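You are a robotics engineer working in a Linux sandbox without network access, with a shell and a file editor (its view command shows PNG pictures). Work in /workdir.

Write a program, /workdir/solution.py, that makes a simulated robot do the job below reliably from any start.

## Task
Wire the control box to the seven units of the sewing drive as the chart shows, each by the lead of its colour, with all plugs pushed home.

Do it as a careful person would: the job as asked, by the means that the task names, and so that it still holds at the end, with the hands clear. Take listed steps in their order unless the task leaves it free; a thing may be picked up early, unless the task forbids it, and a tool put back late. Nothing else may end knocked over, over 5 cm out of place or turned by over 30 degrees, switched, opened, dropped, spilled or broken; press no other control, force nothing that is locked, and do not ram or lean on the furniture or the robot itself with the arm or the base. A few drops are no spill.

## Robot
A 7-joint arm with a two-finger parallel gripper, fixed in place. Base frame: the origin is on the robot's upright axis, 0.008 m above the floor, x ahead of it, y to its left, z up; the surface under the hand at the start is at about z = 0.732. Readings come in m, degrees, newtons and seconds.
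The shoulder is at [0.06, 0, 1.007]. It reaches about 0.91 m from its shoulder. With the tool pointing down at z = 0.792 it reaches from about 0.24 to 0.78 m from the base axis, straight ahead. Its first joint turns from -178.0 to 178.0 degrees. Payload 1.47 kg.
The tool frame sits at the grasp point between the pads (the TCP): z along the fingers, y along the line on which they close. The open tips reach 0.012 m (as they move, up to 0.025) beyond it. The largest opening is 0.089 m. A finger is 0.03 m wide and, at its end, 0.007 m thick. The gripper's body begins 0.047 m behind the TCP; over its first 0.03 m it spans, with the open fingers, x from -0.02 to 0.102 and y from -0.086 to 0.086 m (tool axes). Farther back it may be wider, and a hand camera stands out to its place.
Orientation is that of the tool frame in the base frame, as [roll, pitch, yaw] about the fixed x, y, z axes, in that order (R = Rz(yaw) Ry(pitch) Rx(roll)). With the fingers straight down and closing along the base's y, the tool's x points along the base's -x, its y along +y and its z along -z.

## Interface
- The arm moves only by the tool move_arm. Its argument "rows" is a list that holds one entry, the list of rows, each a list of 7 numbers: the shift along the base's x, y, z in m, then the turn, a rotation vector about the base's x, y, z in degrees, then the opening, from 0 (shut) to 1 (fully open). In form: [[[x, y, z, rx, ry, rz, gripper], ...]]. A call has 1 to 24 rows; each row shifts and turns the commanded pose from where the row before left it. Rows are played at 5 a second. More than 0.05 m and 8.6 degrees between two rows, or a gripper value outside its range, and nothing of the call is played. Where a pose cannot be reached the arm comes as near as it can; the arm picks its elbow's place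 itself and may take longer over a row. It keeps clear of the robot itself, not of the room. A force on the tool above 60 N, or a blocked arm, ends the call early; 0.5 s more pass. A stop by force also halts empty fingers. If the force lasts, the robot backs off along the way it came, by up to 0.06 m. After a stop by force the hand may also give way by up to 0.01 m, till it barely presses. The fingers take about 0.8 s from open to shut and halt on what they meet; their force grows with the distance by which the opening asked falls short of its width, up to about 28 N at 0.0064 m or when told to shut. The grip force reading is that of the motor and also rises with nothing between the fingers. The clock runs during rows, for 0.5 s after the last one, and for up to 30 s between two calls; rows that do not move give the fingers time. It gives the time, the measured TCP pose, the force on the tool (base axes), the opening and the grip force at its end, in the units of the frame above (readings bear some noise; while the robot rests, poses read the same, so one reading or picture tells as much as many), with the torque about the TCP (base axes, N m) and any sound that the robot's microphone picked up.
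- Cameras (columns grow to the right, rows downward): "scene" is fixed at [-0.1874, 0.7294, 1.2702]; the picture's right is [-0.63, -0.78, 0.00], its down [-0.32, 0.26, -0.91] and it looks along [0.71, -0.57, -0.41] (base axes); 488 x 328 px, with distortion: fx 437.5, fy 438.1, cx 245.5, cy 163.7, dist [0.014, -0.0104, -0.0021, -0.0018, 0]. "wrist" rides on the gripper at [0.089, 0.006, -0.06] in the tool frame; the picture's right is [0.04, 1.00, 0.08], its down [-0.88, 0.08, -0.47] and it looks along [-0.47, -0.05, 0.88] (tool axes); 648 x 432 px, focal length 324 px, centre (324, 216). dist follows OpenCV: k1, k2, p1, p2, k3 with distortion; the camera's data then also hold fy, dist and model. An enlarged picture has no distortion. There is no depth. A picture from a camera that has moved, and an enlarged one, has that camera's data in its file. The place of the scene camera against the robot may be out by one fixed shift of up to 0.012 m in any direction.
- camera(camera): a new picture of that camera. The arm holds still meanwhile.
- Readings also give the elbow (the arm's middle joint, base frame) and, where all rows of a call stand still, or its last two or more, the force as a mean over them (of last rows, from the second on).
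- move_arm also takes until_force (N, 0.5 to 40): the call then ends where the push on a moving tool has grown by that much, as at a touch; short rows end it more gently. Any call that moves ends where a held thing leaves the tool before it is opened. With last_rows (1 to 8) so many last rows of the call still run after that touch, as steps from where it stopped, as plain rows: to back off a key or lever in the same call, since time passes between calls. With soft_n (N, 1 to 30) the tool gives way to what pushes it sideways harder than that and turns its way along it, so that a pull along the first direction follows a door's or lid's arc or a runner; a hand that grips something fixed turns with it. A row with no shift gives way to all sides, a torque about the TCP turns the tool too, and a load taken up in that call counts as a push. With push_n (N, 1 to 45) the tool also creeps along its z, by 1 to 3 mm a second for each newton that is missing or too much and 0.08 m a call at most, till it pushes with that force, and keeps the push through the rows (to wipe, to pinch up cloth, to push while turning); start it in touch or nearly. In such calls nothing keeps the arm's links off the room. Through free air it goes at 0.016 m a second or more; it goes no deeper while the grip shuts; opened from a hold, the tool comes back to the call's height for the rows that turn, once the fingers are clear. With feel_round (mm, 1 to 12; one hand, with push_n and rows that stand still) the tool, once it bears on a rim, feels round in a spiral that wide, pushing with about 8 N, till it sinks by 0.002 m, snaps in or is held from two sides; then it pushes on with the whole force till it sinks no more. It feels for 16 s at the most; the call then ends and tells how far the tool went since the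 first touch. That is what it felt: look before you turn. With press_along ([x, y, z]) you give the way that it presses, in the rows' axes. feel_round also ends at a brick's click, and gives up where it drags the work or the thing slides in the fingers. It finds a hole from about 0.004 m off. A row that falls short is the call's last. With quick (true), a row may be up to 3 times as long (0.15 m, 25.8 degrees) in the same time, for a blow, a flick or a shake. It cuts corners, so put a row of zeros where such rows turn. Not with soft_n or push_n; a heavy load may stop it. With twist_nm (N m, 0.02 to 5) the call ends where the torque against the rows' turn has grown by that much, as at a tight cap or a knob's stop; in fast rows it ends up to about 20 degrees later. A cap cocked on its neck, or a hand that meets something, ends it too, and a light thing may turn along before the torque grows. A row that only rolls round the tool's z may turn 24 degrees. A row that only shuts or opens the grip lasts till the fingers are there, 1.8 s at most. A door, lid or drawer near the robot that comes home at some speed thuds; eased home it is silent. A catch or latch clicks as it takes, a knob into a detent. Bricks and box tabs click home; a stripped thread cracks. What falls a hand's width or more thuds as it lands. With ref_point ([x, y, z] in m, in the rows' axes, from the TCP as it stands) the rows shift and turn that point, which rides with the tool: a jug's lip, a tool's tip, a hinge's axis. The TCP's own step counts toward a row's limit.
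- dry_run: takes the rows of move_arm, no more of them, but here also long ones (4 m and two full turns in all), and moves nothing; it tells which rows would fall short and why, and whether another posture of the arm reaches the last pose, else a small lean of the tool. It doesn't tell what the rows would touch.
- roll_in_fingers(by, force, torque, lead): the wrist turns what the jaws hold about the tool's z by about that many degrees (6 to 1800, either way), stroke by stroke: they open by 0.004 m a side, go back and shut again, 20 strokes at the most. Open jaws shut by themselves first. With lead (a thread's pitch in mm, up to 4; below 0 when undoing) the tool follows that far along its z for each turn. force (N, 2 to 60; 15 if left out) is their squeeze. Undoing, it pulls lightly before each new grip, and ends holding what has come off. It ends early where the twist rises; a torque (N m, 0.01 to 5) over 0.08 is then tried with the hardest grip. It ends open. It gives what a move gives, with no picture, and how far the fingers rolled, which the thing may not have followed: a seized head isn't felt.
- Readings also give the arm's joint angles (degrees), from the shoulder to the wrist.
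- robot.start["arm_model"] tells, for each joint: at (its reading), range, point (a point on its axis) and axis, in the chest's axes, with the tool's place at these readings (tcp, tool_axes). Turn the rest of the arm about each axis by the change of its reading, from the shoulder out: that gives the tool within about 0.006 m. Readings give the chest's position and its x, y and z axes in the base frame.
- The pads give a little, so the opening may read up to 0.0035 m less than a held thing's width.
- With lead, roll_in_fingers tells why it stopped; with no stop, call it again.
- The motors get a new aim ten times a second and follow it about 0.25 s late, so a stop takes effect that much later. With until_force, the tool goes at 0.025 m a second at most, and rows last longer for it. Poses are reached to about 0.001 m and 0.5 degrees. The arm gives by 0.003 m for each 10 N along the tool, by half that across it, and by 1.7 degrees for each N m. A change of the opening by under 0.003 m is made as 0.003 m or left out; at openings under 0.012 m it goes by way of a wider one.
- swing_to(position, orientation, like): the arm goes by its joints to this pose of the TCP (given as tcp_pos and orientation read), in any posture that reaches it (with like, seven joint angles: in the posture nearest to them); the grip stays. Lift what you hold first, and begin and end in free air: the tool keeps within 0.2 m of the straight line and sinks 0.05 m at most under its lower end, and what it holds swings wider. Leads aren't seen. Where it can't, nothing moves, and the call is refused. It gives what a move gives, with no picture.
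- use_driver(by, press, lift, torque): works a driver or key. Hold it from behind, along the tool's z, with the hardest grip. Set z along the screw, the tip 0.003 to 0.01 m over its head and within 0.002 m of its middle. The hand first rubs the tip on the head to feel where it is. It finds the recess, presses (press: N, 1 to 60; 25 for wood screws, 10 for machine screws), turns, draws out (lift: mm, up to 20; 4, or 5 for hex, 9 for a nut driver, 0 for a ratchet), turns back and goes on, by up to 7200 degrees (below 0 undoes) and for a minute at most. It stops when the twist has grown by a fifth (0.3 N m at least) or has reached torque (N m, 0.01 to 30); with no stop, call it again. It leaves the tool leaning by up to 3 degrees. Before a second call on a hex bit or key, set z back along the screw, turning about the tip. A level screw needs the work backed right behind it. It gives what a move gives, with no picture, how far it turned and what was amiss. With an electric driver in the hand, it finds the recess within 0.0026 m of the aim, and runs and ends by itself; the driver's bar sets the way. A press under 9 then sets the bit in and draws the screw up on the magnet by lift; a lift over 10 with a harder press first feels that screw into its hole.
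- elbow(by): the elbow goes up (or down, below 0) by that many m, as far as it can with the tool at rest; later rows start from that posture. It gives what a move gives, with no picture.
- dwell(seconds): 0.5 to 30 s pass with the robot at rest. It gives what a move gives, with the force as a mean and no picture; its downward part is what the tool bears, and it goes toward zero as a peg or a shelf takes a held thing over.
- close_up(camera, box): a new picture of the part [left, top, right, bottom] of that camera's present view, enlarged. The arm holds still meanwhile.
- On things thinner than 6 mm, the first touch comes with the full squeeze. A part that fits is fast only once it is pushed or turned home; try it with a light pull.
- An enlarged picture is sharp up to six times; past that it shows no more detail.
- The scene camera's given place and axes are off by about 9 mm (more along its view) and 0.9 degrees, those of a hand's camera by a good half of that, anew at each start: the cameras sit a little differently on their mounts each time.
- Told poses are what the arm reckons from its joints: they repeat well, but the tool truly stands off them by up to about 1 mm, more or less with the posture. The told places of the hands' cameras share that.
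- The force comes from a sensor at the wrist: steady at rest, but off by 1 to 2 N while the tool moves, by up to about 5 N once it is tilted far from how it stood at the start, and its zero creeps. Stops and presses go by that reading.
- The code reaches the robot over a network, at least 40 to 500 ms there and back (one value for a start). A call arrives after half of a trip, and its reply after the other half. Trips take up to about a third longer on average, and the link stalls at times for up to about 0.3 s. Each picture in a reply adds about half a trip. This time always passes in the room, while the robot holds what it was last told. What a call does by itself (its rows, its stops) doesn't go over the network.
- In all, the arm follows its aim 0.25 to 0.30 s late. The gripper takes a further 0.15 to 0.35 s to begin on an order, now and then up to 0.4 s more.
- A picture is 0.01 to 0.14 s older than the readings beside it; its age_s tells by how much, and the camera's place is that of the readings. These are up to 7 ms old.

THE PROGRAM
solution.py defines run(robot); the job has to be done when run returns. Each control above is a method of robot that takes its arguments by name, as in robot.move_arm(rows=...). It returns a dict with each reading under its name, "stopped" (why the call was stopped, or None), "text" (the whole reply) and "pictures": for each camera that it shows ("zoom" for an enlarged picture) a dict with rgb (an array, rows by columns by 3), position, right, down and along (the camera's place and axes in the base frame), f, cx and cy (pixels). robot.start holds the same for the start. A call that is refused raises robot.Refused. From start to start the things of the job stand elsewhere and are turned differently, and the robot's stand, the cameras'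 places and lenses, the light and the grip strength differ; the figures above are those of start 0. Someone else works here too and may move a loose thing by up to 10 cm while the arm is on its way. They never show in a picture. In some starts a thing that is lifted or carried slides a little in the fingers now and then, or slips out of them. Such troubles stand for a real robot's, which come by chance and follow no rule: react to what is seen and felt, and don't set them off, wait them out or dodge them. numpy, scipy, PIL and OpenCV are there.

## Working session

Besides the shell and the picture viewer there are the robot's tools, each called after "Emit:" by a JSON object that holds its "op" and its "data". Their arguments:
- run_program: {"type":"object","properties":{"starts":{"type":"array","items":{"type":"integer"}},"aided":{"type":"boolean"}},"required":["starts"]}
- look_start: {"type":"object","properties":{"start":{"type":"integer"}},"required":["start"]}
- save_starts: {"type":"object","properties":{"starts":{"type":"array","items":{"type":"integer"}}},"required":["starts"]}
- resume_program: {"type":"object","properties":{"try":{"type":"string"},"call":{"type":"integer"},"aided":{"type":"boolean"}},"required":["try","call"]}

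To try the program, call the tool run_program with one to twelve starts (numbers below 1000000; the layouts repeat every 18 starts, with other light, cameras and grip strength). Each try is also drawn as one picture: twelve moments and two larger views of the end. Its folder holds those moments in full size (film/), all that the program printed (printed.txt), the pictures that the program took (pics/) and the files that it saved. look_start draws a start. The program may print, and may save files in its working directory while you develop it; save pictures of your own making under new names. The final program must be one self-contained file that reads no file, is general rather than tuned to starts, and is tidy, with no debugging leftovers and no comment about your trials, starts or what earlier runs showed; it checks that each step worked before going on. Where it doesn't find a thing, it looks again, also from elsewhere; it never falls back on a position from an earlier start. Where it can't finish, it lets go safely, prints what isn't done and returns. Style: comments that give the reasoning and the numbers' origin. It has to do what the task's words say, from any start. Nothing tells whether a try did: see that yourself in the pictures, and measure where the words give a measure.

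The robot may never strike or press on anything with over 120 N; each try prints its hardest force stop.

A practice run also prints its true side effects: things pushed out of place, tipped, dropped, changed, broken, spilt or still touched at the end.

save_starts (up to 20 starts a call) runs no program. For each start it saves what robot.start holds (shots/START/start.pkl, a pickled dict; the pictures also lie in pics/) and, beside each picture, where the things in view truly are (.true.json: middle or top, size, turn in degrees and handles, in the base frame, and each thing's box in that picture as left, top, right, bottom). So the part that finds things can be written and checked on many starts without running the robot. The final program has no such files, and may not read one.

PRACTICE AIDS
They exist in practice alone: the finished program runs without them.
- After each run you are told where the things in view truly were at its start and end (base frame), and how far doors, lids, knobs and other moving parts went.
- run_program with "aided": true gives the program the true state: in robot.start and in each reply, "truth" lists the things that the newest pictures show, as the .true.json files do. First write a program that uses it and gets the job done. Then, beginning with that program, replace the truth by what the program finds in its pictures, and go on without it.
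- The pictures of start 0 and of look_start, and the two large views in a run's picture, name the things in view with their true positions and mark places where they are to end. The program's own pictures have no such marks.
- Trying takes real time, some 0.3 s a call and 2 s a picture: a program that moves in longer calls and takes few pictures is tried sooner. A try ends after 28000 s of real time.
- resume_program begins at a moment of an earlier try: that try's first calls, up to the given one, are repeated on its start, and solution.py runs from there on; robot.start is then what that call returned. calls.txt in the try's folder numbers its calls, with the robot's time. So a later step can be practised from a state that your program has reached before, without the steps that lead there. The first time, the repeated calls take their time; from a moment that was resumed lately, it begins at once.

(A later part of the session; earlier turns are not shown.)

```bash
cd /workdir && cat src/h_job.py
```

```text
class Job:
    def __init__(self, robot):
        self.arm = Arm(robot)
        self.sockets, self.loose = [], {}
        self.mistaken, self.failed = [], []   # things that were no plugs after all, and grasps that came to nothing
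        self.bench = self.hand = self.palette = self.layout = self.scenes = None

    # Looking

    def overview(self):
        """Pictures from straight above that cover the bench, taken from the end that the hand is nearer to."""
        above = np.array([*self.arm.aim[:2], max(self.arm.aim[2], self.bench.origin[2] + 0.16)])
        self.arm.travel(self.arm.within_reach(above, hand_axes(self.arm.side), 0.02), lean=UPRIGHT)
        self.arm.opening = FULL_OPENING   # out of the camera's way
        way = 1 if self.bench.locate(self.arm.aim)[0] > 0 else -1
        views = []
        for left in (0.33, 0.0, -0.33):
            self.arm.aim_camera(self.bench.at(way * left, 0.16, 0), 0.37, 0, 2)
            views.append(self.arm.look())
        return views

    def plugs_in(self, scene, socket):
        """The plugs of a socket's lead in a picture, but for any that is in a socket."""
        plugs = scene.plugs(socket.colour, socket.kind)
        for other in self.sockets:
            if (other.filled or other.half_in) and other.colour == socket.colour:
                seen_at = scene.view.on_plane(scene.view.pixel(other.place - self.bench.inward * 0.016), self.bench.at(0, 0, 0.006))
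                plugs = [plug for plug in plugs if np.linalg.norm(plug.middle - seen_at) > 0.025]
        return plugs

    def look_at(self, socket):
        self.arm.aim_camera(socket.place - self.bench.inward * 0.06, 0.3, 0, 10)
        return Scene(self.arm.look(), self.bench, self.palette)

    def check_seated(self, socket):
        """Whether a plug is in the socket, and how far: a tug on a cord may have pulled it out again."""
        home = Plug(socket.colour, socket.kind, self.bench.size).at(socket.place - self.bench.inward * 0.014 * self.bench.size, self.bench.facing)
        scenes, socket.half_in = [scene for scene in self.scenes if scene.view.shows(socket.place, 5)], None
        if not (scenes or not self.open_sockets() or socket.misses and not socket.filled):
            return
        for last_look in (not scenes, True):
            if last_look:
                scenes.append(self.look_at(socket))
            # It is placed with a regard for cords that lie over it, but scored by its own colour alone.
            fits = [scene.fit(home, (-2, 0, 2), np.arange(-0.012, 0.0031, 0.0005), np.linspace(-0.002, 0.002, 9), overlaid=True) for scene in scenes]
            fits = [scene.fit(plug, [0], [0], [0]) for scene, plug in zip(scenes, fits)]
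            log("seated" if socket.filled else "seatedno", socket.name, socket.colour, [(round(f.score, 2), round(float((f.middle - home.middle) @ home.ahead) * 1e3, 1)) for f in fits])  # DEV
            # A plug scores over 0.6 and an empty socket under 0.25. These pictures place a plug to within 2 mm.
            gap = min(((home.middle - plug.middle) @ home.ahead for plug in fits if plug.score > 0.42), default=np.inf)
            # The white cord across its front makes it seem to stand out, so each time that it is pushed home anew it is trusted further.
            if socket.filled and gap < 0.0035 * (1 + socket.doubts):
                return
            if last_look or not socket.filled:
                break
        if socket.filled: log("UNSEATED", socket.name)  # DEV
        socket.filled, socket.doubts = False, socket.doubts + socket.filled
        if gap < np.inf and max(plug.score for plug in fits) > 0.55 and socket.waits < 3 and not socket.empty:
            socket.half_in = home.at(home.middle - home.ahead * gap, home.pointing)

    def is_mistaken(self, plug):
        return any(p.colour == plug.colour and np.linalg.norm(p.middle - plug.middle) < 0.012 for p in self.mistaken)

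    def take_stock(self, views):
        self.scenes = [Scene(view, self.bench, self.palette) for view in views]
        self.layout, self.loose = Layout(self.bench), {}
        for scene in self.scenes:
            self.layout.add(scene)
        for socket in self.sockets:
            self.check_seated(socket)
        self.bench.plugged = [self.bench.locate(s.place)[0] for s in self.sockets if s.filled]
        for colour, socket in {s.colour: s for s in self.open_sockets()}.items():
            kept, wanted = [], len(self.open_sockets(colour))
            for plug in sorted((p for scene in self.scenes for p in self.plugs_in(scene, socket)), key=lambda p: -p.score):
                if plug.score > 0.55 and not self.is_mistaken(plug) and all(np.linalg.norm(plug.middle - p.middle) > 0.02 for p in kept):
                    kept.append(plug)
            if len(kept) < wanted:
                # A plug that is in a gap, under other leads or over the edge is where its cord ends.
                end = self.layout.far_end(colour, kept[0].middle if kept else socket.mate.place)
                if end:
                    kept.append(Plug(colour, socket.kind, self.bench.size).at(*end))
            self.loose[colour] = kept[:wanted]
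        log("stock", {c: [(*self.bench.locate(p.middle)[:2].round(3).tolist(), round(wrap(p.pointing - self.bench.facing)), round(p.score, 2)) for p in ps] for c, ps in self.loose.items()})  # DEV

    def look_closely(self, colour_socket, middle, side):
        """The plug near a place, from a hand's width above it. None if there is none."""
        # The camera stands 0.089 from the hand's axis. It should look down steeply, and not from behind the faces.
        left, out, _ = self.bench.locate(middle - heading(side) * 0.035)
        target = self.bench.at(left, max(out, 0.05, 0.082 * heading(side) @ self.bench.inward), 0)
        twist = np.clip(wrap(side - bearing(target)), -165, 165)
        side = bearing(target) + twist
        for tilt in range(0, 41, 10):   # leaning outward lengthens the reach
            lean = heading(-90 - twist) * tilt
            axes = hand_axes(side, lean)
            place = target + axes[:, 2] * 0.135 / axes[2, 2]
            if self.arm.spare_reach(place, axes) > 0.005:
                break
        self.arm.travel(self.arm.within_reach(place, axes), side, lean, 0.02)
        for zoom in (2.4, 1.3):
            scene = Scene(self.arm.look(middle, zoom), self.bench, self.palette)
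            self.layout.add(scene, newer=True)
            plugs = [plug for plug in self.plugs_in(scene, colour_socket) if plug.score > 0.45]
            log("close", colour_socket.colour, [(self.bench.locate(p.middle).round(4).tolist(), round(wrap(p.pointing - self.bench.facing)), round(p.score, 2), p.roll) for p in plugs])  # DEV
            if plugs:
                return max(plugs, key=lambda plug: plug.score - 3 * np.linalg.norm(plug.middle - middle))
        return None

    def feel_bench(self):
        """The bench's height, by a touch on a bare patch."""
        left, out, _ = np.moveaxis(self.bench.locate(self.layout.grid), -1, 0)
        merit = np.minimum(self.layout.room(), 0.035) - 0.02 * np.abs(left) - 0.05 * np.abs(out - 0.14) - (np.abs(out - 0.18) > 0.1)
        spot = self.layout.grid[np.unravel_index(merit.argmax(), merit.shape)]
        self.arm.travel(spot + UP * 0.06, self.bench.facing, UPRIGHT, 0.018)
        self.arm.move(spot + UP * 0.036)
        if self.arm.move(spot + UP * 0.005, until_force=3):
            raise Trouble("the bench is not where the pictures put it")
        self.arm.ease()
        top = self.arm.place[2] - TIP - 0.0006
        log("bench felt", top - self.bench.origin[2])  # DEV
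        self.arm.shift(UP * 0.06)
        return top

    # Choosing

    def open_sockets(self, colour=None):
        return [s for s in self.sockets if not s.filled and colour in (None, s.colour)]

    def choose(self):
        """The next plug and its socket.

        Leads near the faces go first, before cords hang over them. A lead's left end goes to its left
        socket, and of the two ends the one goes first that shoves the other less: the cords are stiff.
        """
        options = []
        for colour, plugs in self.loose.items():
            sockets = sorted(self.open_sockets(colour), key=lambda s: s.place @ self.bench.left)
            plugs = sorted(plugs, key=lambda p: (p.middle + 0.03 * p.ahead) @ self.bench.left)
            if len(plugs) == 1 and len(sockets) == 2:
                sockets = [sockets[int(plugs[0].ahead @ self.bench.left > 0)]]
            nearest = min((self.bench.locate(p.middle)[1] for p in plugs), default=0)
            for plug, socket in zip(plugs, sockets):
                push = sum(np.linalg.norm(p.middle - plug.middle) - np.linalg.norm(p.middle - socket.place) for p in plugs if p is not plug)
                cost = nearest + 0.1 * self.bench.locate(plug.middle)[1] + 0.05 * max(push, -0.3 * push) - 0.1 * socket.mate.filled + 0.1 * socket.waits + 0.01 * socket.misses
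                if len(sockets) == 2:
                    # A socket that is only reached by way of its mate goes first of all, while there is room beside that.
                    cost += (pitch_for(self.arm, self.bench, socket.mate) is None) - (pitch_for(self.arm, self.bench, socket) is None)
                    # A lead whose other end hangs over the edge is made fast before it can slide off.
                    cost -= 0.3 * any(self.bench.locate(p.middle)[1] > self.bench.depth - 0.005 for p in plugs if p is not plug)
                if socket.misses < 12:
                    options.append((cost, plug, socket))
        return min(options, key=lambda option: option[0])[1:] if options else (None, None)

    # Making room

    def past_edge(self, colour, places, pointings):
        """How much too near the bench's edge a lead is laid at these places, pointing these ways.

        Its stiff cord runs on straight for about 0.08 and sweeps other leads before it. One with neither end plugged in would fall.
        """
        others_loose = any(s.colour != colour and not s.mate.filled for s in self.open_sockets())
        out = self.bench.locate(places)[:, 1] + np.maximum(0.04, 0.08 * heading(pointings) @ self.bench.inward)
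        return np.maximum(0, out + 0.04 * others_loose - self.bench.depth)

    def spot_merit(self, plug, socket, middles, pointings):
        """How good these places are for a plug to be picked up from."""
        spine = middles[:, None] + np.linspace(-0.028, 0.028, 7)[:, None] * heading(pointings)[:, None]
        _, out, _ = np.moveaxis(self.bench.locate(spine), -1, 0)
        merit = np.minimum(self.layout.room(plug.colour)[self.layout.cells(spine)].min(1), 0.03)
        if socket.turns:
            # Upright loops in its cord have rolled it, and they go when the lead is stretched. Rolling it by hand needs room.
            ends = [socket.mate.place] if socket.mate.filled else [other.middle for other in self.loose[plug.colour]]
            end = max(ends, key=lambda place: np.linalg.norm(place - plug.middle), default=plug.middle)
            merit += 0.3 * np.minimum(np.linalg.norm(middles - end, axis=1), SLACK + 0.1) + 0.15 * np.minimum(out.min(1), 0.22)
        merit -= np.maximum(0, 0.085 - out.min(1)) + 2 * np.maximum(0, out.max(1) - self.bench.depth + 0.04)
        merit -= self.past_edge(plug.colour, middles, pointings)
        merit -= np.maximum(0, np.linalg.norm((middles - self.arm.shoulder)[:, :2], axis=1) - 0.67)
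        merit -= 0.002 * np.maximum(0, np.abs(wrap(pointings - bearing(middles))) - 150)
        return merit

    def within_slack(self, socket, places, length):
        mate = socket.mate
        return np.linalg.norm(places - mate.place, axis=1) < length if mate.filled else np.ones(len(places), bool)

    def failures_at(self, point, radius):
        return sum(np.linalg.norm((grasp.point - point)[:2]) < radius for grasp in self.failed)

    def relocate(self, grasp, height, pivot, shift, turn_by):
        """Grip a lead and lay it elsewhere. Returns whether it got there."""
        if not self.hand.take(grasp, 0.6 * grasp.width, height) or self.arm.width < grasp.closing + 0.0013:
            self.hand.let_go(grasp.opening, -grasp.way_in)
        elif self.hand.set_down(grasp, pivot, shift, turn_by):
            return True
        self.failed.append(grasp)
        return False

    def move_by_body(self, plug, socket):
        """Lay the plug where the fingers have room. Returns where to look for it, or None if it cannot be had by its body."""
        options = []
        for along in (0, 0.008, 0.014, 0.02, -0.008, -0.016) if plug.score else ():
            grasps = (body_grasp(self.bench, plug, plug.middle + along * plug.ahead, plug.pointing + back, pitch, roll)
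                      for pitch, roll in attitudes((0, 15, 30), 24) for back in (0, 180))
            grasp = next((g for g in grasps if g.possible(self.arm)), None)
            if grasp and (along >= 0 or grasp.pitch == 0):
                clutter = grasp.clutter(self.layout, plug.colour)
                options.append((clutter + 2500 * abs(along) + 3 * abs(grasp.roll) + 250 * self.failures_at(grasp.point, 0.005), clutter, grasp))
        cost, clutter, grasp = min(options, key=lambda option: option[0], default=(np.inf, 0, None))
        if cost > 500 + 400 * socket.misses:
            return None
        # The cord should trail straight behind the plug, or it would push the plug about once that is let go.
        trailing = np.unwrap([plug.pointing] + [way for _, way, _ in self.layout.follow(plug)[:16]], period=360).mean()
        steps = np.arange(-0.14, 0.141, 0.01)
        ahead, aside, turn_by = (a.ravel() for a in np.meshgrid(steps, steps, np.arange(-160.0, 161.0, 20.0)))
        shifts = ahead[:, None] * heading(trailing) + aside[:, None] * heading(trailing + 90)
        askew = np.abs(plug.pointing + turn_by - trailing - np.degrees(np.arctan2(aside, ahead + 0.15)))
        merit = self.spot_merit(plug, socket, plug.middle + shifts, plug.pointing + turn_by) - 0.06 * np.hypot(ahead, aside) - 0.1 * np.maximum(0, -ahead)
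        merit -= 1e-4 * askew + 1e-3 * np.maximum(0, askew - 70) + (np.hypot(ahead, aside) < 0.015)
        merit -= ~self.within_slack(socket, plug.middle + shifts, SLACK + 0.03)
        merit -= np.abs(wrap(grasp.side - bearing(grasp.place)) + turn_by + bearing(grasp.place) - bearing(grasp.place + shifts)) > 165
        best = merit.argmax()
        log("by body", cost, clutter, float((grasp.point - plug.middle) @ plug.ahead), self.bench.locate(plug.middle + shifts[best]), turn_by[best], merit[best])  # DEV
        over_cords = clutter > 12 and abs(grasp.roll) <= 4 and not grasp.pitch
        if self.relocate(grasp, CORD * over_cords, plug.middle, shifts[best], turn_by[best]):
            return plug.middle + shifts[best], plug.pointing + turn_by[best]
        return plug.middle, plug.pointing

    def best_pull(self, plug, socket, trail, index):
        """For a grip at this point of the cord: the merit of the best pull, its shift and turn, and where it leaves the plug."""
        ways, lengths = (a.ravel() for a in np.meshgrid(np.arange(0, 360, 15), np.arange(0.04, 0.23, 0.02)))
        shifts = heading(ways) * lengths[:, None]
        # Each piece of the cord follows the one before it.
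        chain = np.array([point for point, _, _ in trail[index::-4]] + [plug.middle])
        links = np.linalg.norm(np.diff(chain, axis=0), axis=1)
        chains, drawn = np.repeat(chain[None], len(shifts), 0), np.zeros(len(shifts))
        for _ in range(30):
            chains[:, 0] += shifts / 30
            for k, link in enumerate(links):
                gap = chains[:, k + 1] - chains[:, k]
                chains[:, k + 1] = chains[:, k] + gap * link / np.linalg.norm(gap, axis=1, keepdims=True)
            drawn += np.linalg.norm(gap, axis=1) - link
        pointings, trailing = bearing(chains[:, -1] - chains[:, -2]), bearing(chains[:, 1] - chains[:, 0])
        turns = np.clip(wrap(trailing - trail[index][1]), -60, 60)
        merit = self.spot_merit(plug, socket, chains[:, -1], pointings) - 0.05 * lengths - 0.3 * (np.linalg.norm(chains[:, -1] - plug.middle, axis=1) < 0.03)
        # It is a gain to get the plug out from under the leads that cross it or its cord.
        line = np.array([plug.middle + plug.ahead * along for along in np.arange(0.025, -0.021, -0.005)] + [point for point, _, _ in trail[:index]])
        crossed = np.cumsum(self.layout.taken(plug.colour)[self.layout.cells(line)])
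        merit += 0.003 * np.minimum(np.interp(drawn, 0.005 * np.arange(len(line)), crossed), 10)
        merit -= (self.bench.locate(chains[:, 0])[:, 1] < 0.08) | ~self.within_slack(socket, chains[:, 0], SLACK - 0.005 * index)
        merit -= self.past_edge(plug.colour, chains[:, 0], trail[index][1] + turns) > 0
        merit -= np.linalg.norm((chains[:, 0] - self.arm.shoulder)[:, :2], axis=1) > 0.68
        # The rest of the cord is stiff enough to shove the other plug about, and a plug in a gap only comes straight out.
        merit -= (0.05 if socket.mate.filled else 0.2) * np.maximum(0, -shifts @ heading(trail[min(index + 10, len(trail) - 1)][1]))
        if self.bench.locate(plug.shoulder + plug.ahead * plug.pin)[1] < 0 and plug.ahead @ self.bench.inward > 0.5:
            merit -= np.abs(shifts @ self.bench.left)
        best = merit.argmax()
        return merit[best], shifts[best], turns[best], (chains[best, -1], pointings[best])

    def move_by_cord(self, plug, socket):
        """Draw the plug into the open by its cord. Returns where to look for it, or None if the cord cannot be had."""
        trail, options = self.layout.follow(plug), []
        for index in range(4, len(trail), 2):
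            point, way, seen = trail[index]
            point = np.array([*point[:2], self.bench.origin[2] + CORD / 2])
            grasps = (Grasp(self.bench, point, way + back, CORD + 0.003, 0, roll) for _, roll in attitudes((0,), 12) for back in (0, 180))
            grasp = next((g for g in grasps if seen and g.possible(self.arm)), None)
            if grasp:
                cost = 3e-4 * index + 1e-3 * abs(grasp.roll) + 4e-4 * grasp.clutter(self.layout, plug.colour) + 0.05 * self.failures_at(point, 0.025)
                # Toward a socket the cord rises off the bench, and is not where it seems to be.
                options.append((cost + 0.004 * max(0, index - 60) * socket.mate.filled, index, grasp))
        pulls = [(*self.best_pull(plug, socket, trail, index), cost, grasp) for cost, index, grasp in sorted(options)[:8]]
        pulls = [pull for pull in pulls if pull[0] > -0.9]
        if not pulls:
            return None
        merit, shift, turn_by, end, cost, grasp = max(pulls, key=lambda pull: pull[0] - pull[4])
        twist = wrap(grasp.side - bearing(grasp.place))
        turn_by = np.clip(turn_by, -150 - twist, 150 - twist)
        log("by cord", self.bench.locate(grasp.point), shift @ self.bench.basis.T, self.bench.locate(end[0]), turn_by, merit, cost)  # DEV
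        return end if self.relocate(grasp, 0.0, grasp.point, shift, turn_by) else (plug.middle, plug.pointing)

    def covered(self, plug):
        """The area in square millimetres of other leads that lie over the plug."""
        along, aside = np.arange(-plug.length / 2 - 0.006, plug.length / 2 + plug.pin, 0.001), np.arange(-0.003, 0.0031, 0.001)
        cells = self.layout.cells(plug.middle + along[:, None, None] * plug.ahead + aside[:, None] * plug.across)
        other = sum(layer[cells] * (along[:, None] < plug.length / 2 - 0.002 if name == "white" else 1)
                    for name, layer in self.layout.maps.items() if name != plug.colour)
        return int(np.sum(other > 0.5))

    def station_for(self, socket):
        """The socket itself or, if it is out of reach for a grip taken on the bench, a free one of its kind."""
        return next((s for s in (socket, socket.mate, *self.sockets)
                     if s.kind == socket.kind and not s.filled and pitch_for(self.arm, self.bench, s)), None)

    def grasp_for(self, plug, socket, least_pitch):
        """The grasp for plugging in, or None if there is no room for it."""
        options = attitudes({least_pitch, max(least_pitch, 17)}, 0 if plug.kind == "flat" else 16)
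        if socket.stumbles > 1 and plug.kind != "flat":   # a roll of 12 degrees keeps one finger or the other above a cord
            options.insert(0, (least_pitch, 12 * (-1) ** socket.stumbles))
        grasps = (plug_grasp(self.bench, plug.laid_flat(), pitch, roll) for pitch, roll in options)
        grasp = next((g for g in grasps if g.possible(self.arm)), None)
        log("plan", least_pitch, plug.roll == 90, grasp and (grasp.pitch, grasp.roll, grasp.clutter(self.layout, plug.colour)), self.covered(plug))  # DEV
        # A cord along a whole finger makes about 130 square millimetres. Mostly it rolls aside, or can be drawn aside.
        return grasp if grasp and grasp.clutter(self.layout, plug.colour) <= 200 + 20 * socket.misses else None

    def roll_for(self, plug, socket):
        """The first and last grasp for rolling a flat plug off its narrow side, or None if there is no room.

        Past 55 degrees the knuckles would meet the bench. In case the cord is twisted, the tries go either way in turn.
        """
        sleeve = plug.middle - plug.ahead * (plug.length / 2 + 0.0175)
        for way in (-1) ** socket.turns * np.array([1, -1]):
            for side, sign in ((plug.pointing, way), (plug.pointing + 180, -way)):
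                first, last = Grasp(self.bench, sleeve, side, 0.009, 0, -24 * sign), Grasp(self.bench, sleeve, side, 0.006, 0, 53 * sign)
                if first.possible(self.arm) and last.possible(self.arm) and first.clutter(self.layout, plug.colour) < 60 + 20 * socket.misses:
                    return first, last
        return None

    def find_again(self, plug, socket):
        """A plug that has been moved to about this place: as it is seen from close by, or else where it seems to be."""
        seen = self.look_closely(socket, plug.middle, plug.pointing)
        if seen is None:
            self.take_stock(self.overview())
            plug = min(self.loose[socket.colour], key=lambda p: np.linalg.norm(p.middle - plug.middle), default=None)
            seen = plug and self.look_closely(socket, plug.middle, plug.pointing)
        return seen, plug

    def make_room(self, plug, socket, cord_first):
        """Bring a plug into the open. Returns it where it should lie now, or None if neither it nor its cord can be had."""
        for way in (self.move_by_body, self.move_by_cord)[::-1 if cord_first else 1]:
            moved = way(plug, socket)
            if moved:
                return plug.at(*moved)
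        return None

    def clear_hole(self, socket):
        """Wipe away a cord that leans on the face by the hole, and would keep the plug from going home."""
        scene = min(self.scenes, key=lambda scene: np.linalg.norm(scene.view.place - socket.place))
        for wipes in range(2):
            if wipes or not scene.view.shows(socket.place, 12):
                scene = self.look_at(socket)
            if not scene.cord_at(socket.place):
                break
            self.hand.wipe(socket)

    def wire(self, plug, socket):
        """One attempt at a socket: free the plug if need be, pick it up and plug it in. Returns whether it is home."""
        station = self.station_for(socket)
        if station is None:
            return False
        self.clear_hole(socket)
        seen, fumbles, felt_on_edge = self.look_closely(socket, plug.middle, plug.pointing), 0, False
        for attempt in range(socket.misses, socket.misses + 6):
            if seen is None and plug.score > 0:
                self.mistaken.append(plug)
                return False
            plug = seen or plug
            covered = self.covered(plug) >= 12 + 6 * attempt
            ready = seen and fumbles < 2 and not covered
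            on_edge = plug.roll == 90 or felt_on_edge
            socket.turns, felt_on_edge = socket.turns + on_edge, False
            # For a flat plug on its narrow side, the lead is stretched first. Two tries at rolling it follow.
            if ready and on_edge and socket.turns % 3 != 1 and (grasps := self.roll_for(plug, socket)):
                self.hand.roll_over(*grasps)
            elif ready and not on_edge and (grasp := self.grasp_for(plug, socket, pitch_for(self.arm, self.bench, station))):
                # A kink in its own cord goes wherever the plug is laid. A flat plug can be held above that.
                height = 0.8 * CORD * (socket.stumbles > 1 and plug.kind == "flat")
                down = self.hand.take(grasp, height + 0.0025, height)
                socket.stumbles += not down
                plug = plug.laid_flat()
                if down and self.hand.holds_corners(plug):
                    grasp = self.hand.square_up(plug, grasp, station)
                if down and self.hand.holds(plug):
                    return self.hand.plug_in(plug, grasp, socket, station)
                felt_on_edge = plug.kind == "flat" and down and 0.009 < self.arm.width < 0.019
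                self.hand.let_go(grasp.opening + 0.003, -grasp.way_in)
                # A wrong grip is worth a second try on the spot; a place where the fingers do not get down is not.
                fumbles += 0 if felt_on_edge else 2 - down
            else:
                # What lies under other leads is drawn out by its cord. Every third time the other way goes first.
                plug, fumbles = self.make_room(plug, socket, covered != (attempt % 3 == 2)), 0
            seen, plug = self.find_again(plug, socket) if plug else (None, None)
            if plug is None:
                break
        return False

    def prepare(self):
        """Find the sockets, read the chart and measure the bench. Returns pictures of the leads."""
        survey = Survey(self.arm)
        survey.run()
        self.bench = survey.bench
        views = self.overview()
        self.bench.find_edge(views)
        self.palette = Palette(self.bench, views)
        self.take_stock(views)
        depth = self.bench.depth
        survey.adjust(self.feel_bench())
        self.bench, self.sockets = survey.bench, survey.sockets()
        self.bench.depth = depth
        self.hand = Hand(self.arm, self.bench)
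        return [view.correct(self.arm.fix) for view in views]

    def next_step(self, views):
        """See how things stand and work on one socket. Returns False when there is nothing left to try."""
        self.take_stock(views)
        dump(f"stock{self.arm.reading['time']:06.0f}", (views, self.bench, self.palette, [(s.name, s.place, s.colour, s.kind, s.filled) for s in self.sockets]))  # DEV
        if self.arm.reading["time"] > 2800: return False  # DEV
        plug, socket = next(((s.half_in, s) for s in self.sockets if s.half_in), None) or self.choose()
        if plug is None:
            return False
        log("=====", self.arm.reading["time"], socket.name, socket.colour)  # DEV
        self.hand.tug = min(8 + 2 * socket.misses, 14)
        try:
            socket.filled = self.hand.reseat(plug, socket) if socket.half_in else self.wire(plug, socket)
        finally:
            # A socket that was missed steps back till another one is done, which may have made room.
            socket.misses, socket.waits = socket.misses + (not socket.filled), socket.waits + 1
            for other in self.sockets if socket.filled else ():
                other.waits = 0
        return True

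    def run(self):
        views = self.prepare()
        for _ in range(60):
            try:
                if not self.next_step(views or self.overview()):
                    break
            except Caught as caught:
                self.hand.get_clear(*caught.args)
            views = None


def run(robot):
    job = Job(robot)
    try:
        job.run()
    except (Trouble, Caught, robot.Refused) as trouble:
        print("Stopped:", "the hand met something" if isinstance(trouble, Caught) else trouble)
        if job.hand:
            job.arm.note_pose()
            job.hand.get_clear(job.arm.aim, job.arm.side, job.arm.lean)
    if not job.sockets:
        print("Not done: no lead is plugged in.")
    for socket in job.open_sockets():
        print(f"Not done: the {socket.colour} lead is not in {socket.name}.")
```

```bash
cd /workdir && cat src/g_hand.py src/f_grasp.py
```

```text
MOST_PUSH = 37   # newtons: under a harder level push the wrist gives way
# Where a hole is felt for, in steps to the left and up. The middle comes again once the face's depth is known.
SPOTS = (((0, 0), (0, -1), (0, 1), (0, 0)),
         ((0, 0), (0, -2), (0, 2), (1, 0), (-1, 0), (0, 0)),
         ((1, 1), (-1, 1), (1, -1), (-1, -1), (0, -3), (0, 3)))


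class Hand:
    """The handwork: picking up, laying down and plugging in."""

    def __init__(self, arm, bench):
        self.arm, self.bench = arm, bench
        self.tug = 8   # the pull in newtons at which a lead counts as caught

    def take(self, grasp, leeway, aim=0.0):
        """Lower the fingers round a thing to `aim` over the bench. They close if they get lower than `leeway`; returns whether they did."""
        arm = self.arm
        arm.move(grasp.place - grasp.way_in * 0.045 + UP * 0.03, grasp.side, grasp.lean, grasp.opening)
        arm.move(grasp.place - grasp.way_in * 0.045)
        arm.zero_force()
        arm.engaged = True
        for spreads in range(3):
            arm.move(grasp.place + grasp.way_in * (-aim or 0.004), until_force=3)
            height = (arm.place - grasp.place)[2]
            if not aim + 0.0022 < height < 0.009 or spreads == 2:
                break
            # A finger stands on another lead: draw that aside by opening, and come down anew.
            log("spread", height)  # DEV
            arm.shift(UP * (arm.force[2] - 2.5) * 0.0003)
            arm.grip(grasp.opening + 0.026 - 0.001 * min(abs(grasp.roll), 16))
            arm.shift(-grasp.way_in * 0.006)
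            arm.grip(grasp.opening)
        if height > leeway:
            log("take", grasp.pitch, grasp.roll, aim, "height", height, "width", 0, "wanted", grasp.width)  # DEV
            return False
        if abs(grasp.roll) > 10 and not aim:
            # The lower finger comes off the bench as it closes, so the hand can follow it down.
            arm.grip(grasp.width + 0.002)
            arm.shift(grasp.way_in * 0.004, until_force=3)
        if arm.reading["stopped"]:
            arm.ease()
            arm.shift(UP * 0.0004)
        arm.grip(grasp.closing)
        log("take", grasp.pitch, grasp.roll, aim, "height", height, "width", arm.width, "wanted", grasp.width)  # DEV
        return True

    def holds_corners(self, plug):
        return plug.kind == "flat" and plug.width + 0.001 < self.arm.width < np.hypot(plug.width, plug.height) + 0.0005

    def holds(self, plug):
        return abs(self.arm.width - plug.width) <= 0.001 or self.holds_corners(plug)

    def inspect(self, hold):
        """Correct a hold by a picture of the plug in the fingers. Returns whether the plug was made out."""
        arm = self.arm
        view = arm.look(arm.place + arm.axes @ hold.shoulder, 4)
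        dump(f"hand{arm.reading['time']:06.0f}", (view, arm.place, arm.axes, hold.shoulder, hold.ahead, hold.plug, arm.width))  # DEV
        return hold.measure(view, arm.place, arm.axes, arm.width)

    def square_up(self, plug, grasp, socket):
        """For a flat plug that stands on a corner: if the hand can't roll that far at the socket, take it anew with a lean. Returns the grasp."""
        arm = self.arm
        hold = Hold.from_bench(plug, grasp, arm.place, arm.width)
        if self.inspect(hold) and not hold.seat(arm, self.bench, socket):
            leant = plug_grasp(self.bench, plug.at(plug.middle + UP * 0.002, plug.pointing), grasp.pitch, np.clip(-hold.roll, -24, 24))
            if leant.possible(arm):
                arm.grip(grasp.opening + 0.003)
                arm.shift(UP * 0.03, until_force=5)
                self.take(leant, 0.004)
                return leant
        return grasp

    def let_go(self, opening, away=UP, height=0.135):
        """Open and rise. A loop of cord that hangs on a finger slides off once the hand is turned, high over its sockets."""
        arm = self.arm
        arm.grip(opening)
        arm.engaged = False
        free, way = arm.shift(away * 0.03, until_force=5), -np.copysign(1, arm.side - bearing(arm.aim))
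        for _ in range(8):
            if not free:
                log("SNAG", arm.force)  # DEV
                left, out, up = self.bench.locate(arm.aim + unit(arm.force * (1, 1, 0) + self.bench.inward) * 0.035)
                twist = np.clip(arm.side - bearing(arm.aim) + 50 * way * (up > 0.12), -165, 165)
                arm.ease()
                arm.move(self.bench.at(left, max(out, 0.08), up), bearing(arm.aim) + twist, until_force=8)
                height = 0.28
            place = np.array([*arm.aim[:2], self.bench.origin[2] + height])
            free = arm.move(arm.within_reach(place, arm.aim_axes), until_force=5)
            if free:
                break

    def get_clear(self, place, side, lean):
        """After a move that met something: go back the same way, lay down what is held, and rise."""
        arm = self.arm
        log("CAUGHT", arm.force)  # DEV
        arm.ease()
        arm.move(place, side, lean, until_force=10)
        if arm.width > arm.opening + 0.0015:
            arm.move(np.array([*arm.aim[:2], self.bench.origin[2] + TIP]), until_force=3)
        self.let_go(0.04, height=0.28)

    def set_down(self, grasp, pivot, shift, turn_by):
        """Carry what was gripped over the other leads and lay it down. If it is caught, lay it half way back and return False."""
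        arm = self.arm
        start, side = arm.aim, arm.side
        end = pivot + shift + turn(UP, turn_by) @ (grasp.place - pivot)
        arm.shift(-grasp.way_in * 0.05, until_force=self.tug)
        free = arm.move(end + UP * 0.052, side + turn_by, until_force=self.tug)
        if not free:
            log("HELD FAST", arm.width)  # DEV
            end = np.array([*(arm.aim + start)[:2] / 2, end[2]])
            arm.move(end + UP * 0.052, (side + arm.side) / 2, until_force=self.tug + 4)
        arm.move(np.array([*end[:2], min(start[2], end[2] + 0.006) + 0.001]), until_force=3)
        self.let_go(grasp.opening + 0.004, height=0.135 if free else 0.28)
        return free

    def roll_over(self, first, last):
        """Roll a plug about its own axis, from the attitude of one grasp on its sleeve into that of another.

        The bends that its cord has taken would roll it back. Lifted high and laid down again, the cord takes new ones.
        """
        arm = self.arm
        if not (self.take(first, 0.004) and arm.width > 0.002 and arm.shift(UP * 0.025, until_force=self.tug)):
            self.let_go(first.opening, -first.way_in)
            return
        arm.move(last.place + UP * 0.025, lean=last.lean)
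        arm.zero_force()
        arm.move(arm.within_reach(last.place + UP * 0.25 - heading(last.side) * 0.06, last.axes), until_force=self.tug)
        arm.move(last.place + UP * 0.025, until_force=self.tug)
        arm.move(last.place, until_force=3)
        log("rolled", last.roll, (arm.place - last.place)[2], arm.width)  # DEV
        self.let_go(last.opening, -last.way_in)

    def put_back(self, hold):
        """Draw the plug back from the faces and lay it down."""
        arm = self.arm
        left, out, _ = self.bench.locate(arm.aim)
        if out < 0.07:
            arm.shift(-self.bench.inward * 0.03, until_force=30)
        arm.ease()
        if arm.width > 0.002:
            lean = leaning(np.clip(hold.pitch, 0, 35), np.clip(hold.roll, -35, 35))
            low = arm.within_reach(self.bench.at(left, max(out, 0.12), TIP - 0.002), hand_axes(arm.side), 0.03)
            arm.move(low + UP * 0.055, lean=lean, until_force=8)
            arm.move(np.array([*arm.aim[:2], low[2]]), until_force=3)
            arm.shift(UP * 0.002)
        self.let_go(0.025)

    def wipe(self, socket):
        """Run the fingers down the face, 1.5 mm off it. A loop of cord that leans there takes the bend and stays down."""
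        arm = self.arm
        lean = leaning(max(22, pitch_for(arm, self.bench, socket) or 37))   # so the gripper's body and the camera pass the housing
        axes = hand_axes(self.bench.facing, lean)
        level = arm.within_reach(socket.place - self.bench.inward * 0.0015 - UP * 0.028 - axes @ CORNER, axes) + UP * 0.028
        arm.travel(level + UP * 0.08, self.bench.facing, lean, 0.003)
        arm.move(level + UP * 0.04)
        arm.move(level - UP * 0.028, until_force=4)
        log("WIPE", self.bench.locate(arm.place + arm.axes @ CORNER), arm.force)  # DEV
        arm.shift(UP * 0.002 - self.bench.inward * 0.02, until_force=4)
        self.let_go(0.006)

    def press(self, home, force, least_gap):
        """Push toward `home` in small steps. Returns whether the plug stood the force before the gap had closed so far.

        The arm sags sideways as it pushes, which would cock the plug in the fingers. So each step also gives
        way to the force from the side, which would also jam the pin in its hole.
        """
        arm, inward = self.arm, self.bench.inward
        line, stalled, snapped = arm.place, 0, "snap" in arm.heard
        prof = []  # DEV
        for _ in range(45):
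            strayed = arm.place - line
            aside = arm.force * 0.00035 - (strayed - np.clip(strayed, -0.003, 0.003))
            if not arm.shift(inward * min(0.0015, (force + arm.force @ inward) * 0.0004) + aside - inward * (aside @ inward)):
                return "left the tool" not in str(arm.reading["stopped"])
            push = -arm.force @ inward
            prof.append("%.1f:%.0f(%.0f,%.0f)%s" % ((home - arm.place) @ inward * 1e3, push, arm.force @ self.bench.left, arm.force[2], "S" * ("snap" in arm.heard)))  # DEV
            if "snap" in arm.heard and not snapped:   # the catch takes a millimetre or two short of the stop
                force, snapped = min(force, push + 8), True
            stalled = stalled + 1 if push > min(force - 2, MOST_PUSH - 4) else 0
            if stalled >= (1 if snapped else 3) or (home - arm.place) @ inward < least_gap:
                break
        log("profile", *prof, ((arm.place - home) @ self.bench.basis.T * 1e3).round(1))  # DEV
        return stalled > 0

    def carry(self, place, lean):
        """Bring the plug there, pointing at the faces. If a loop catches on it, try again high up, where that slides off."""
        arm = self.arm
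        start, side = arm.aim, arm.side
        if arm.move(place, self.bench.facing, lean, until_force=self.tug) or arm.width < 0.005:
            return arm.width >= 0.005
        log("CARRY HIGH", arm.width, arm.force)  # DEV
        arm.move((start + arm.aim) / 2, (side + arm.side) / 2, until_force=self.tug + 4)
        arm.move(arm.within_reach(arm.aim + UP * 0.13, arm.aim_axes), until_force=5)
        above = arm.within_reach(np.array([*place[:2], arm.aim[2]]), hand_axes(self.bench.facing, lean))
        return arm.move(above, self.bench.facing, lean, until_force=self.tug) and arm.move(place, until_force=self.tug)

    def find_hole(self, hold, home, roll, spots):
        """Start the pin in its hole. Its tapered nose finds that from 1.4 mm off, so the spots to try lie 1.8 mm apart."""
        arm, inward, pin = self.arm, self.bench.inward, hold.plug.pin
        start, face = home - inward * (pin + 0.004), pin + 0.0017
        arm.move(start + UP * 0.015, lean=leaning(hold.pitch, roll))
        arm.move(start - inward * 0.001)
        for left, up in spots:
            arm.move(start + 0.0018 * (left * self.bench.left + up * UP))
            if not arm.engaged:
                arm.zero_force()
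                arm.engaged, arm.heard = True, ""
            if not self.press(home, 6, pin - 0.003):
                return True
            # A tight hole takes a firmer push. On the face that would only slide the plug in the fingers, so the nose must be in.
            gap = (home - arm.place) @ inward
            if gap < face - 0.0012 and not self.press(arm.place, 15, -0.0009):
                return True
            face = max(face, gap)
            arm.shift(-inward * 0.008)
        return False

    def offer(self, hold, socket):
        """Bring the plug to the socket and start its pin in the hole. Returns the hand's place for having it home, or None."""
        arm, inward, plug = self.arm, self.bench.inward, hold.plug
        home, roll = hold.seat(arm, self.bench, socket) or hold.seat(arm, self.bench, socket, -1.0)
        log("plug in", socket.name, socket.colour, hold.shoulder, hold.pitch, roll)  # DEV
        # Each round of tries begins with a look at the plug, which may have shifted in the fingers.
        for spots in SPOTS:
            arm.engaged = False
            if not self.carry(home - inward * 0.055 + UP * 0.027, leaning(hold.pitch, roll)) or not self.holds(plug):
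                log("CARRY FAILED", arm.width, arm.reading["stopped"])  # DEV
                return None
            if not self.inspect(hold) or hold.pitch < -1:
                return None
            hold.pitch = max(hold.pitch, LEAST_PITCH - 3)   # the hole forgives a few degrees
            seat = hold.seat(arm, self.bench, socket) or hold.seat(arm, self.bench, socket, 0.004)
            if seat is None:
                return None
            home, roll = seat
            if self.find_hole(hold, home, roll, spots):
                return home if self.holds(plug) else None
            arm.shift(-inward * 0.01)
        return None

    def regrip(self, hold, new, opening, closing=0.0):
        """Change the grip on a plug whose pin is far enough in to bear it."""
        arm = self.arm
        arm.ease()
        shoulder = arm.place + arm.axes @ hold.shoulder
        lean = leaning(new.pitch, new.roll)
        arm.grip(opening)
        arm.move(shoulder - hand_axes(self.bench.facing, lean) @ new.shoulder, self.bench.facing, lean, step=0.008)
        arm.grip(closing)
        log("regrip", arm.width, arm.force)  # DEV
        return new

    def lean_at(self, hold, station, socket):
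        """Get a leaning grip on a flat plug, for a socket that is otherwise out of reach.

        The bench leaves the fingers no room for that, so the plug is stuck half way into a nearer
        socket and taken anew across its corners, which lie about 35 degrees from level.
        """
        home = self.offer(hold, station)
        if home is None:
            return None
        self.press(home, 7, 0.005)
        hold = self.regrip(hold, Hold.by_corner(hold.plug, 0.005, 0, 22, 33 * socket.outward), 0.023)
        self.arm.shift(-self.bench.inward * 0.04, step=0.003)
        self.arm.shift(UP * 0.03 - self.bench.inward * 0.02)
        return hold if self.arm.width > hold.plug.width else None

    def push_from_behind(self, hold, socket, opening):
        """For a plug that slides in the fingers: close them behind its body and push on that. Returns whether it stood the push."""
        arm, plug = self.arm, hold.plug
        log("REAR PUSH")  # DEV
        # How far it has slid is not known, so take it to be hardly in, and feel forward for the body.
        gap = (socket.place - arm.place - arm.axes @ hold.shoulder) @ self.bench.inward
        hold.shoulder = hold.shoulder + hold.ahead * (gap - plug.pin + 0.001)
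        behind = Hold.by_corner(plug, 0.028 * plug.size, 0.0025, hold.pitch, -np.degrees(np.arcsin(arm.aim_axes[2, 1])))
        self.regrip(hold, behind, opening, 0.008)
        home = socket.place - arm.aim_axes @ behind.shoulder
        self.press(home, 5, -0.004)
        arm.grip(0.0)
        firm = self.press(home, 20 if "snap" in arm.heard else MOST_PUSH, -0.005)
        arm.ease()
        return firm

    def push_home(self, hold, socket):
        """Put the held plug into the socket, push it till it snaps in, and let go. Returns whether it did."""
        arm, opening = self.arm, hold.plug.width + 0.0075
        home, socket.empty = self.offer(hold, socket), False
        if home is None:
            self.put_back(hold)
            return False
        firm = self.press(home, MOST_PUSH, max(-0.003, 0.0015 - hold.overhang))
        arm.ease()
        if "snap" not in arm.heard and (home - arm.place) @ self.bench.inward > 0.6 * hold.plug.pin:   # it is jammed in the mouth
            self.put_back(hold)
            return False
        if "snap" not in arm.heard:   # a plug that the grip holds askew snaps in as it is let go
            arm.grip(opening)
        if not (firm and "snap" in arm.heard):
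            self.push_from_behind(hold, socket, opening)
        log("RESULT", socket.name, socket.colour, "snap" in arm.heard)  # DEV
        self.release(opening)
        return "snap" in arm.heard

    def release(self, opening):
        """Leave a plug in its socket, by a way that passes its neighbours and the housing."""
        fingers = self.arm.axes[:, 2]
        self.let_go(opening, unit(UP - fingers) if abs(self.arm.axes[2, 1]) < 0.1 else -fingers)

    def plug_in(self, plug, grasp, socket, station):
        """Put the plug that has just been gripped into the socket, by way of a station if need be. Returns whether it snapped home."""
        arm, inward = self.arm, self.bench.inward
        hold = Hold.from_bench(plug, grasp, arm.place, arm.width)
        arm.shift(-grasp.way_in * 0.06 - inward * max(0.0, 0.06 - self.bench.locate(arm.aim)[1]) * 0.5, until_force=self.tug)
        arm.opening = 0.0   # off the bench, the full squeeze
        reaching = hold if station is socket else self.lean_at(hold, station, socket)
        if reaching is None:
            self.put_back(hold)
            return False
        return self.push_home(reaching, socket)

    def reseat(self, plug, socket):
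        """Pull at a plug that may be only half in its socket, and plug it in anew if it comes. Returns whether it is home."""
        arm, opening = self.arm, plug.width + 0.009
        pitch = pitch_for(arm, self.bench, socket)
        # It may droop, so the fingers reach well below the hole.
        hold = Hold.by_corner(plug, 0.0055, 0.008, pitch, 0.0) if pitch else Hold.by_corner(plug, 0.005, 0, 22, 33 * socket.outward)
        home, roll = hold.seat(arm, self.bench, socket) or hold.seat(arm, self.bench, socket, -1.0)
        lean = leaning(hold.pitch, roll)
        place, axes = home + plug.shoulder - socket.place, hand_axes(self.bench.facing, lean)
        arm.travel(arm.within_reach(place + UP * 0.1, axes), self.bench.facing, lean, opening)
        arm.move(place - axes[:, 2] * 0.025)
        if arm.move(place, until_force=5):
            arm.engaged, arm.heard = True, ""
            arm.grip(0.0)
        log("RESEAT", arm.width, arm.force)  # DEV
        if not plug.width - 0.002 < arm.width < plug.width + 0.005:
            socket.empty = arm.width < 0.002
            self.release(opening)
            return False
        # One that was home before is not pulled at, unless a plug has been heard to come out.
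        if (arm.popped or not socket.doubts) and arm.shift(-self.bench.inward * 0.028, until_force=20) and self.holds(plug):
            return self.push_home(hold, socket)
        # If it holds fast, a last push makes sure that this is not just a tight hole.
        arm.ease()
        firm = self.push_from_behind(hold, socket, opening)
        self.release(opening)
        return firm or "snap" in arm.heard


TIP = 0.0249      # how far the finger tips reach beyond the TCP at narrow openings
CORNER = np.array([0.015, 0.0, TIP])   # their corner on the camera's side
LEAST_PITCH = 7   # while plugging in, the camera is over the housing: this lifts it clear of the lamp's neck
CORD = 0.0045     # a cord's thickness
SLACK = 0.42      # how far apart a lead's ends may be taken: its cord is about 0.47 long


def hand_outline(opening):
    """Points on the outside of the fingers, their knuckles and the gripper's body up to the wrist, in the tool frame."""
    half = opening / 2
    # Half the size along x and y, and the height over the tips.
    profile = np.array([(0.015, half + 0.007, 0), (0.015, half + 0.014, 0.012), (0.015, half + 0.014, 0.048), (0.008, 0.046, 0.06),
                        (0.008, 0.06, 0.067), (0.008, 0.06, 0.072), (0.028, 0.042, 0.072), (0.028, 0.042, 0.15), (0.05, 0.05, 0.2), (0.05, 0.05, 0.3)])
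    x, y, height = np.concatenate([np.linspace(a, b, 8) for a, b in zip(profile, profile[1:])]).T
    return np.concatenate([np.stack([i * x, j * y, TIP - height], 1) for i in (-1, -0.33, 0.33, 1) for j in (-1, -0.33, 0.33, 1)])


class Grasp:
    """The hand with its fingers down on the bench, on either side of a point on the axis of a plug or a cord."""

    def __init__(self, bench, point, side, width, pitch=0.0, roll=0.0):
        self.bench, self.point, self.side, self.width, self.pitch, self.roll = bench, point, side, width, pitch, roll
        self.lean = leaning(pitch, roll)
        self.axes = hand_axes(side, self.lean)
        self.way_in = turn(heading(side), roll) @ -UP
        self.opening, self.closing = width + 0.007, 0.0
        self.place = self.place_at(self.opening)

    def place_at(self, opening):
        """Where the TCP is when the lowest corner of the fingers, open that far, meets the bench."""
        rise = 0.015 * abs(self.axes[2, 0]) + (opening / 2 + 0.007) * abs(self.axes[2, 1])
        tips = self.point + self.way_in * (self.bench.origin[2] + rise - self.point[2]) / self.way_in[2]
        return tips - TIP * self.axes[:, 2]

    def possible(self, arm):
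        """Whether the arm gets there, with the hand clear of the housings (0.081 high) and of the lamp and the chart behind them."""
        if abs(wrap(self.side - bearing(self.place))) > 168:
            return False
        if min(arm.spare_reach(self.place - self.way_in * lift, self.axes) for lift in (0, 0.04)) < 0.005:
            return False
        left, out, up = self.bench.locate(self.place + hand_outline(self.opening) @ self.axes.T).T
        # A plug in its socket stands out 0.045 with its sleeve.
        if any(np.any((np.abs(left - plugged) < 0.007) & (out < 0.048) & (up < 0.052)) for plugged in self.bench.plugged):
            return False
        return out[up < 0.083].min() > 0.002 and out[up < 0.2].min() > -0.05 and out.min() > -0.15

    def clutter(self, layout, colour):
        """The square millimetres of leads that the fingers would come down on, or sweep up as they close. Plugs count fourfold."""
        slope = np.radians(max(self.pitch, 1.0))
        heel = -0.015 * np.cos(slope)
        along = np.arange(heel - 0.002 - 0.005 * np.tan(slope), heel + min(0.032, 0.007 / np.tan(slope)), 0.001)
        aside = np.arange(0.0, self.opening / 2 + 0.0085, 0.001)
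        aside = np.concatenate([aside, -aside[1:]])
        cells = layout.cells(self.point + along[:, None, None] * heading(self.side) + aside[:, None] * heading(self.side + 90))
        own = (layout.maps[colour][cells] > 0.5) & (np.abs(aside) > self.width / 2 + 0.004)
        other = sum(layer[cells] for name, layer in layout.maps.items() if name != colour) > 0.5
        bodies = sum(layer[cells] for name, layer in layout.bodies.items() if name != colour) > 0
        return int(np.sum(own + np.maximum(other, 4 * bodies) * (np.abs(aside) > self.width / 2)))


def body_grasp(bench, plug, point, side, pitch, roll):
    """A grasp on a plug's body. Told to shut, fingers that slip off would ride over it and wedge it hard against the bench."""
    grasp = Grasp(bench, point, side, plug.width, pitch, roll)
    grasp.closing = min(plug.width, plug.laid_flat().width) - 0.0025
    return grasp


def plug_grasp(bench, plug, pitch, roll=0.0):
    """The grip for plugging in: the fingers end 5.5 mm behind the plug's shoulder, so that they stay off the face."""
    return body_grasp(bench, plug, plug.shoulder - plug.ahead * (0.0055 + 0.015 * np.cos(np.radians(pitch))), plug.pointing, pitch, roll)


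def pitch_for(arm, bench, socket):
    """The least pitch of a grip on the bench with which the arm reaches the socket. None if there is none."""
    plug = Plug(socket.colour, socket.kind, bench.size).at(bench.at(0, 0.2, 0.006), 0.0)
    for pitch in range(LEAST_PITCH, 38, 3):
        grasp = plug_grasp(bench, plug, pitch)
        if Hold.from_bench(plug, grasp, grasp.place).seat(arm, bench, socket, 0.016):
            return pitch
    return None


def attitudes(pitches, most_roll):
    """Pairs of pitch and roll, the most upright first. Roll costs more, as it leaves a shallower grip."""
    return sorted(((pitch, roll) for pitch in pitches for roll in range(-most_roll, most_roll + 1, 4)), key=lambda a: abs(a[0]) + 2 * abs(a[1]))
```

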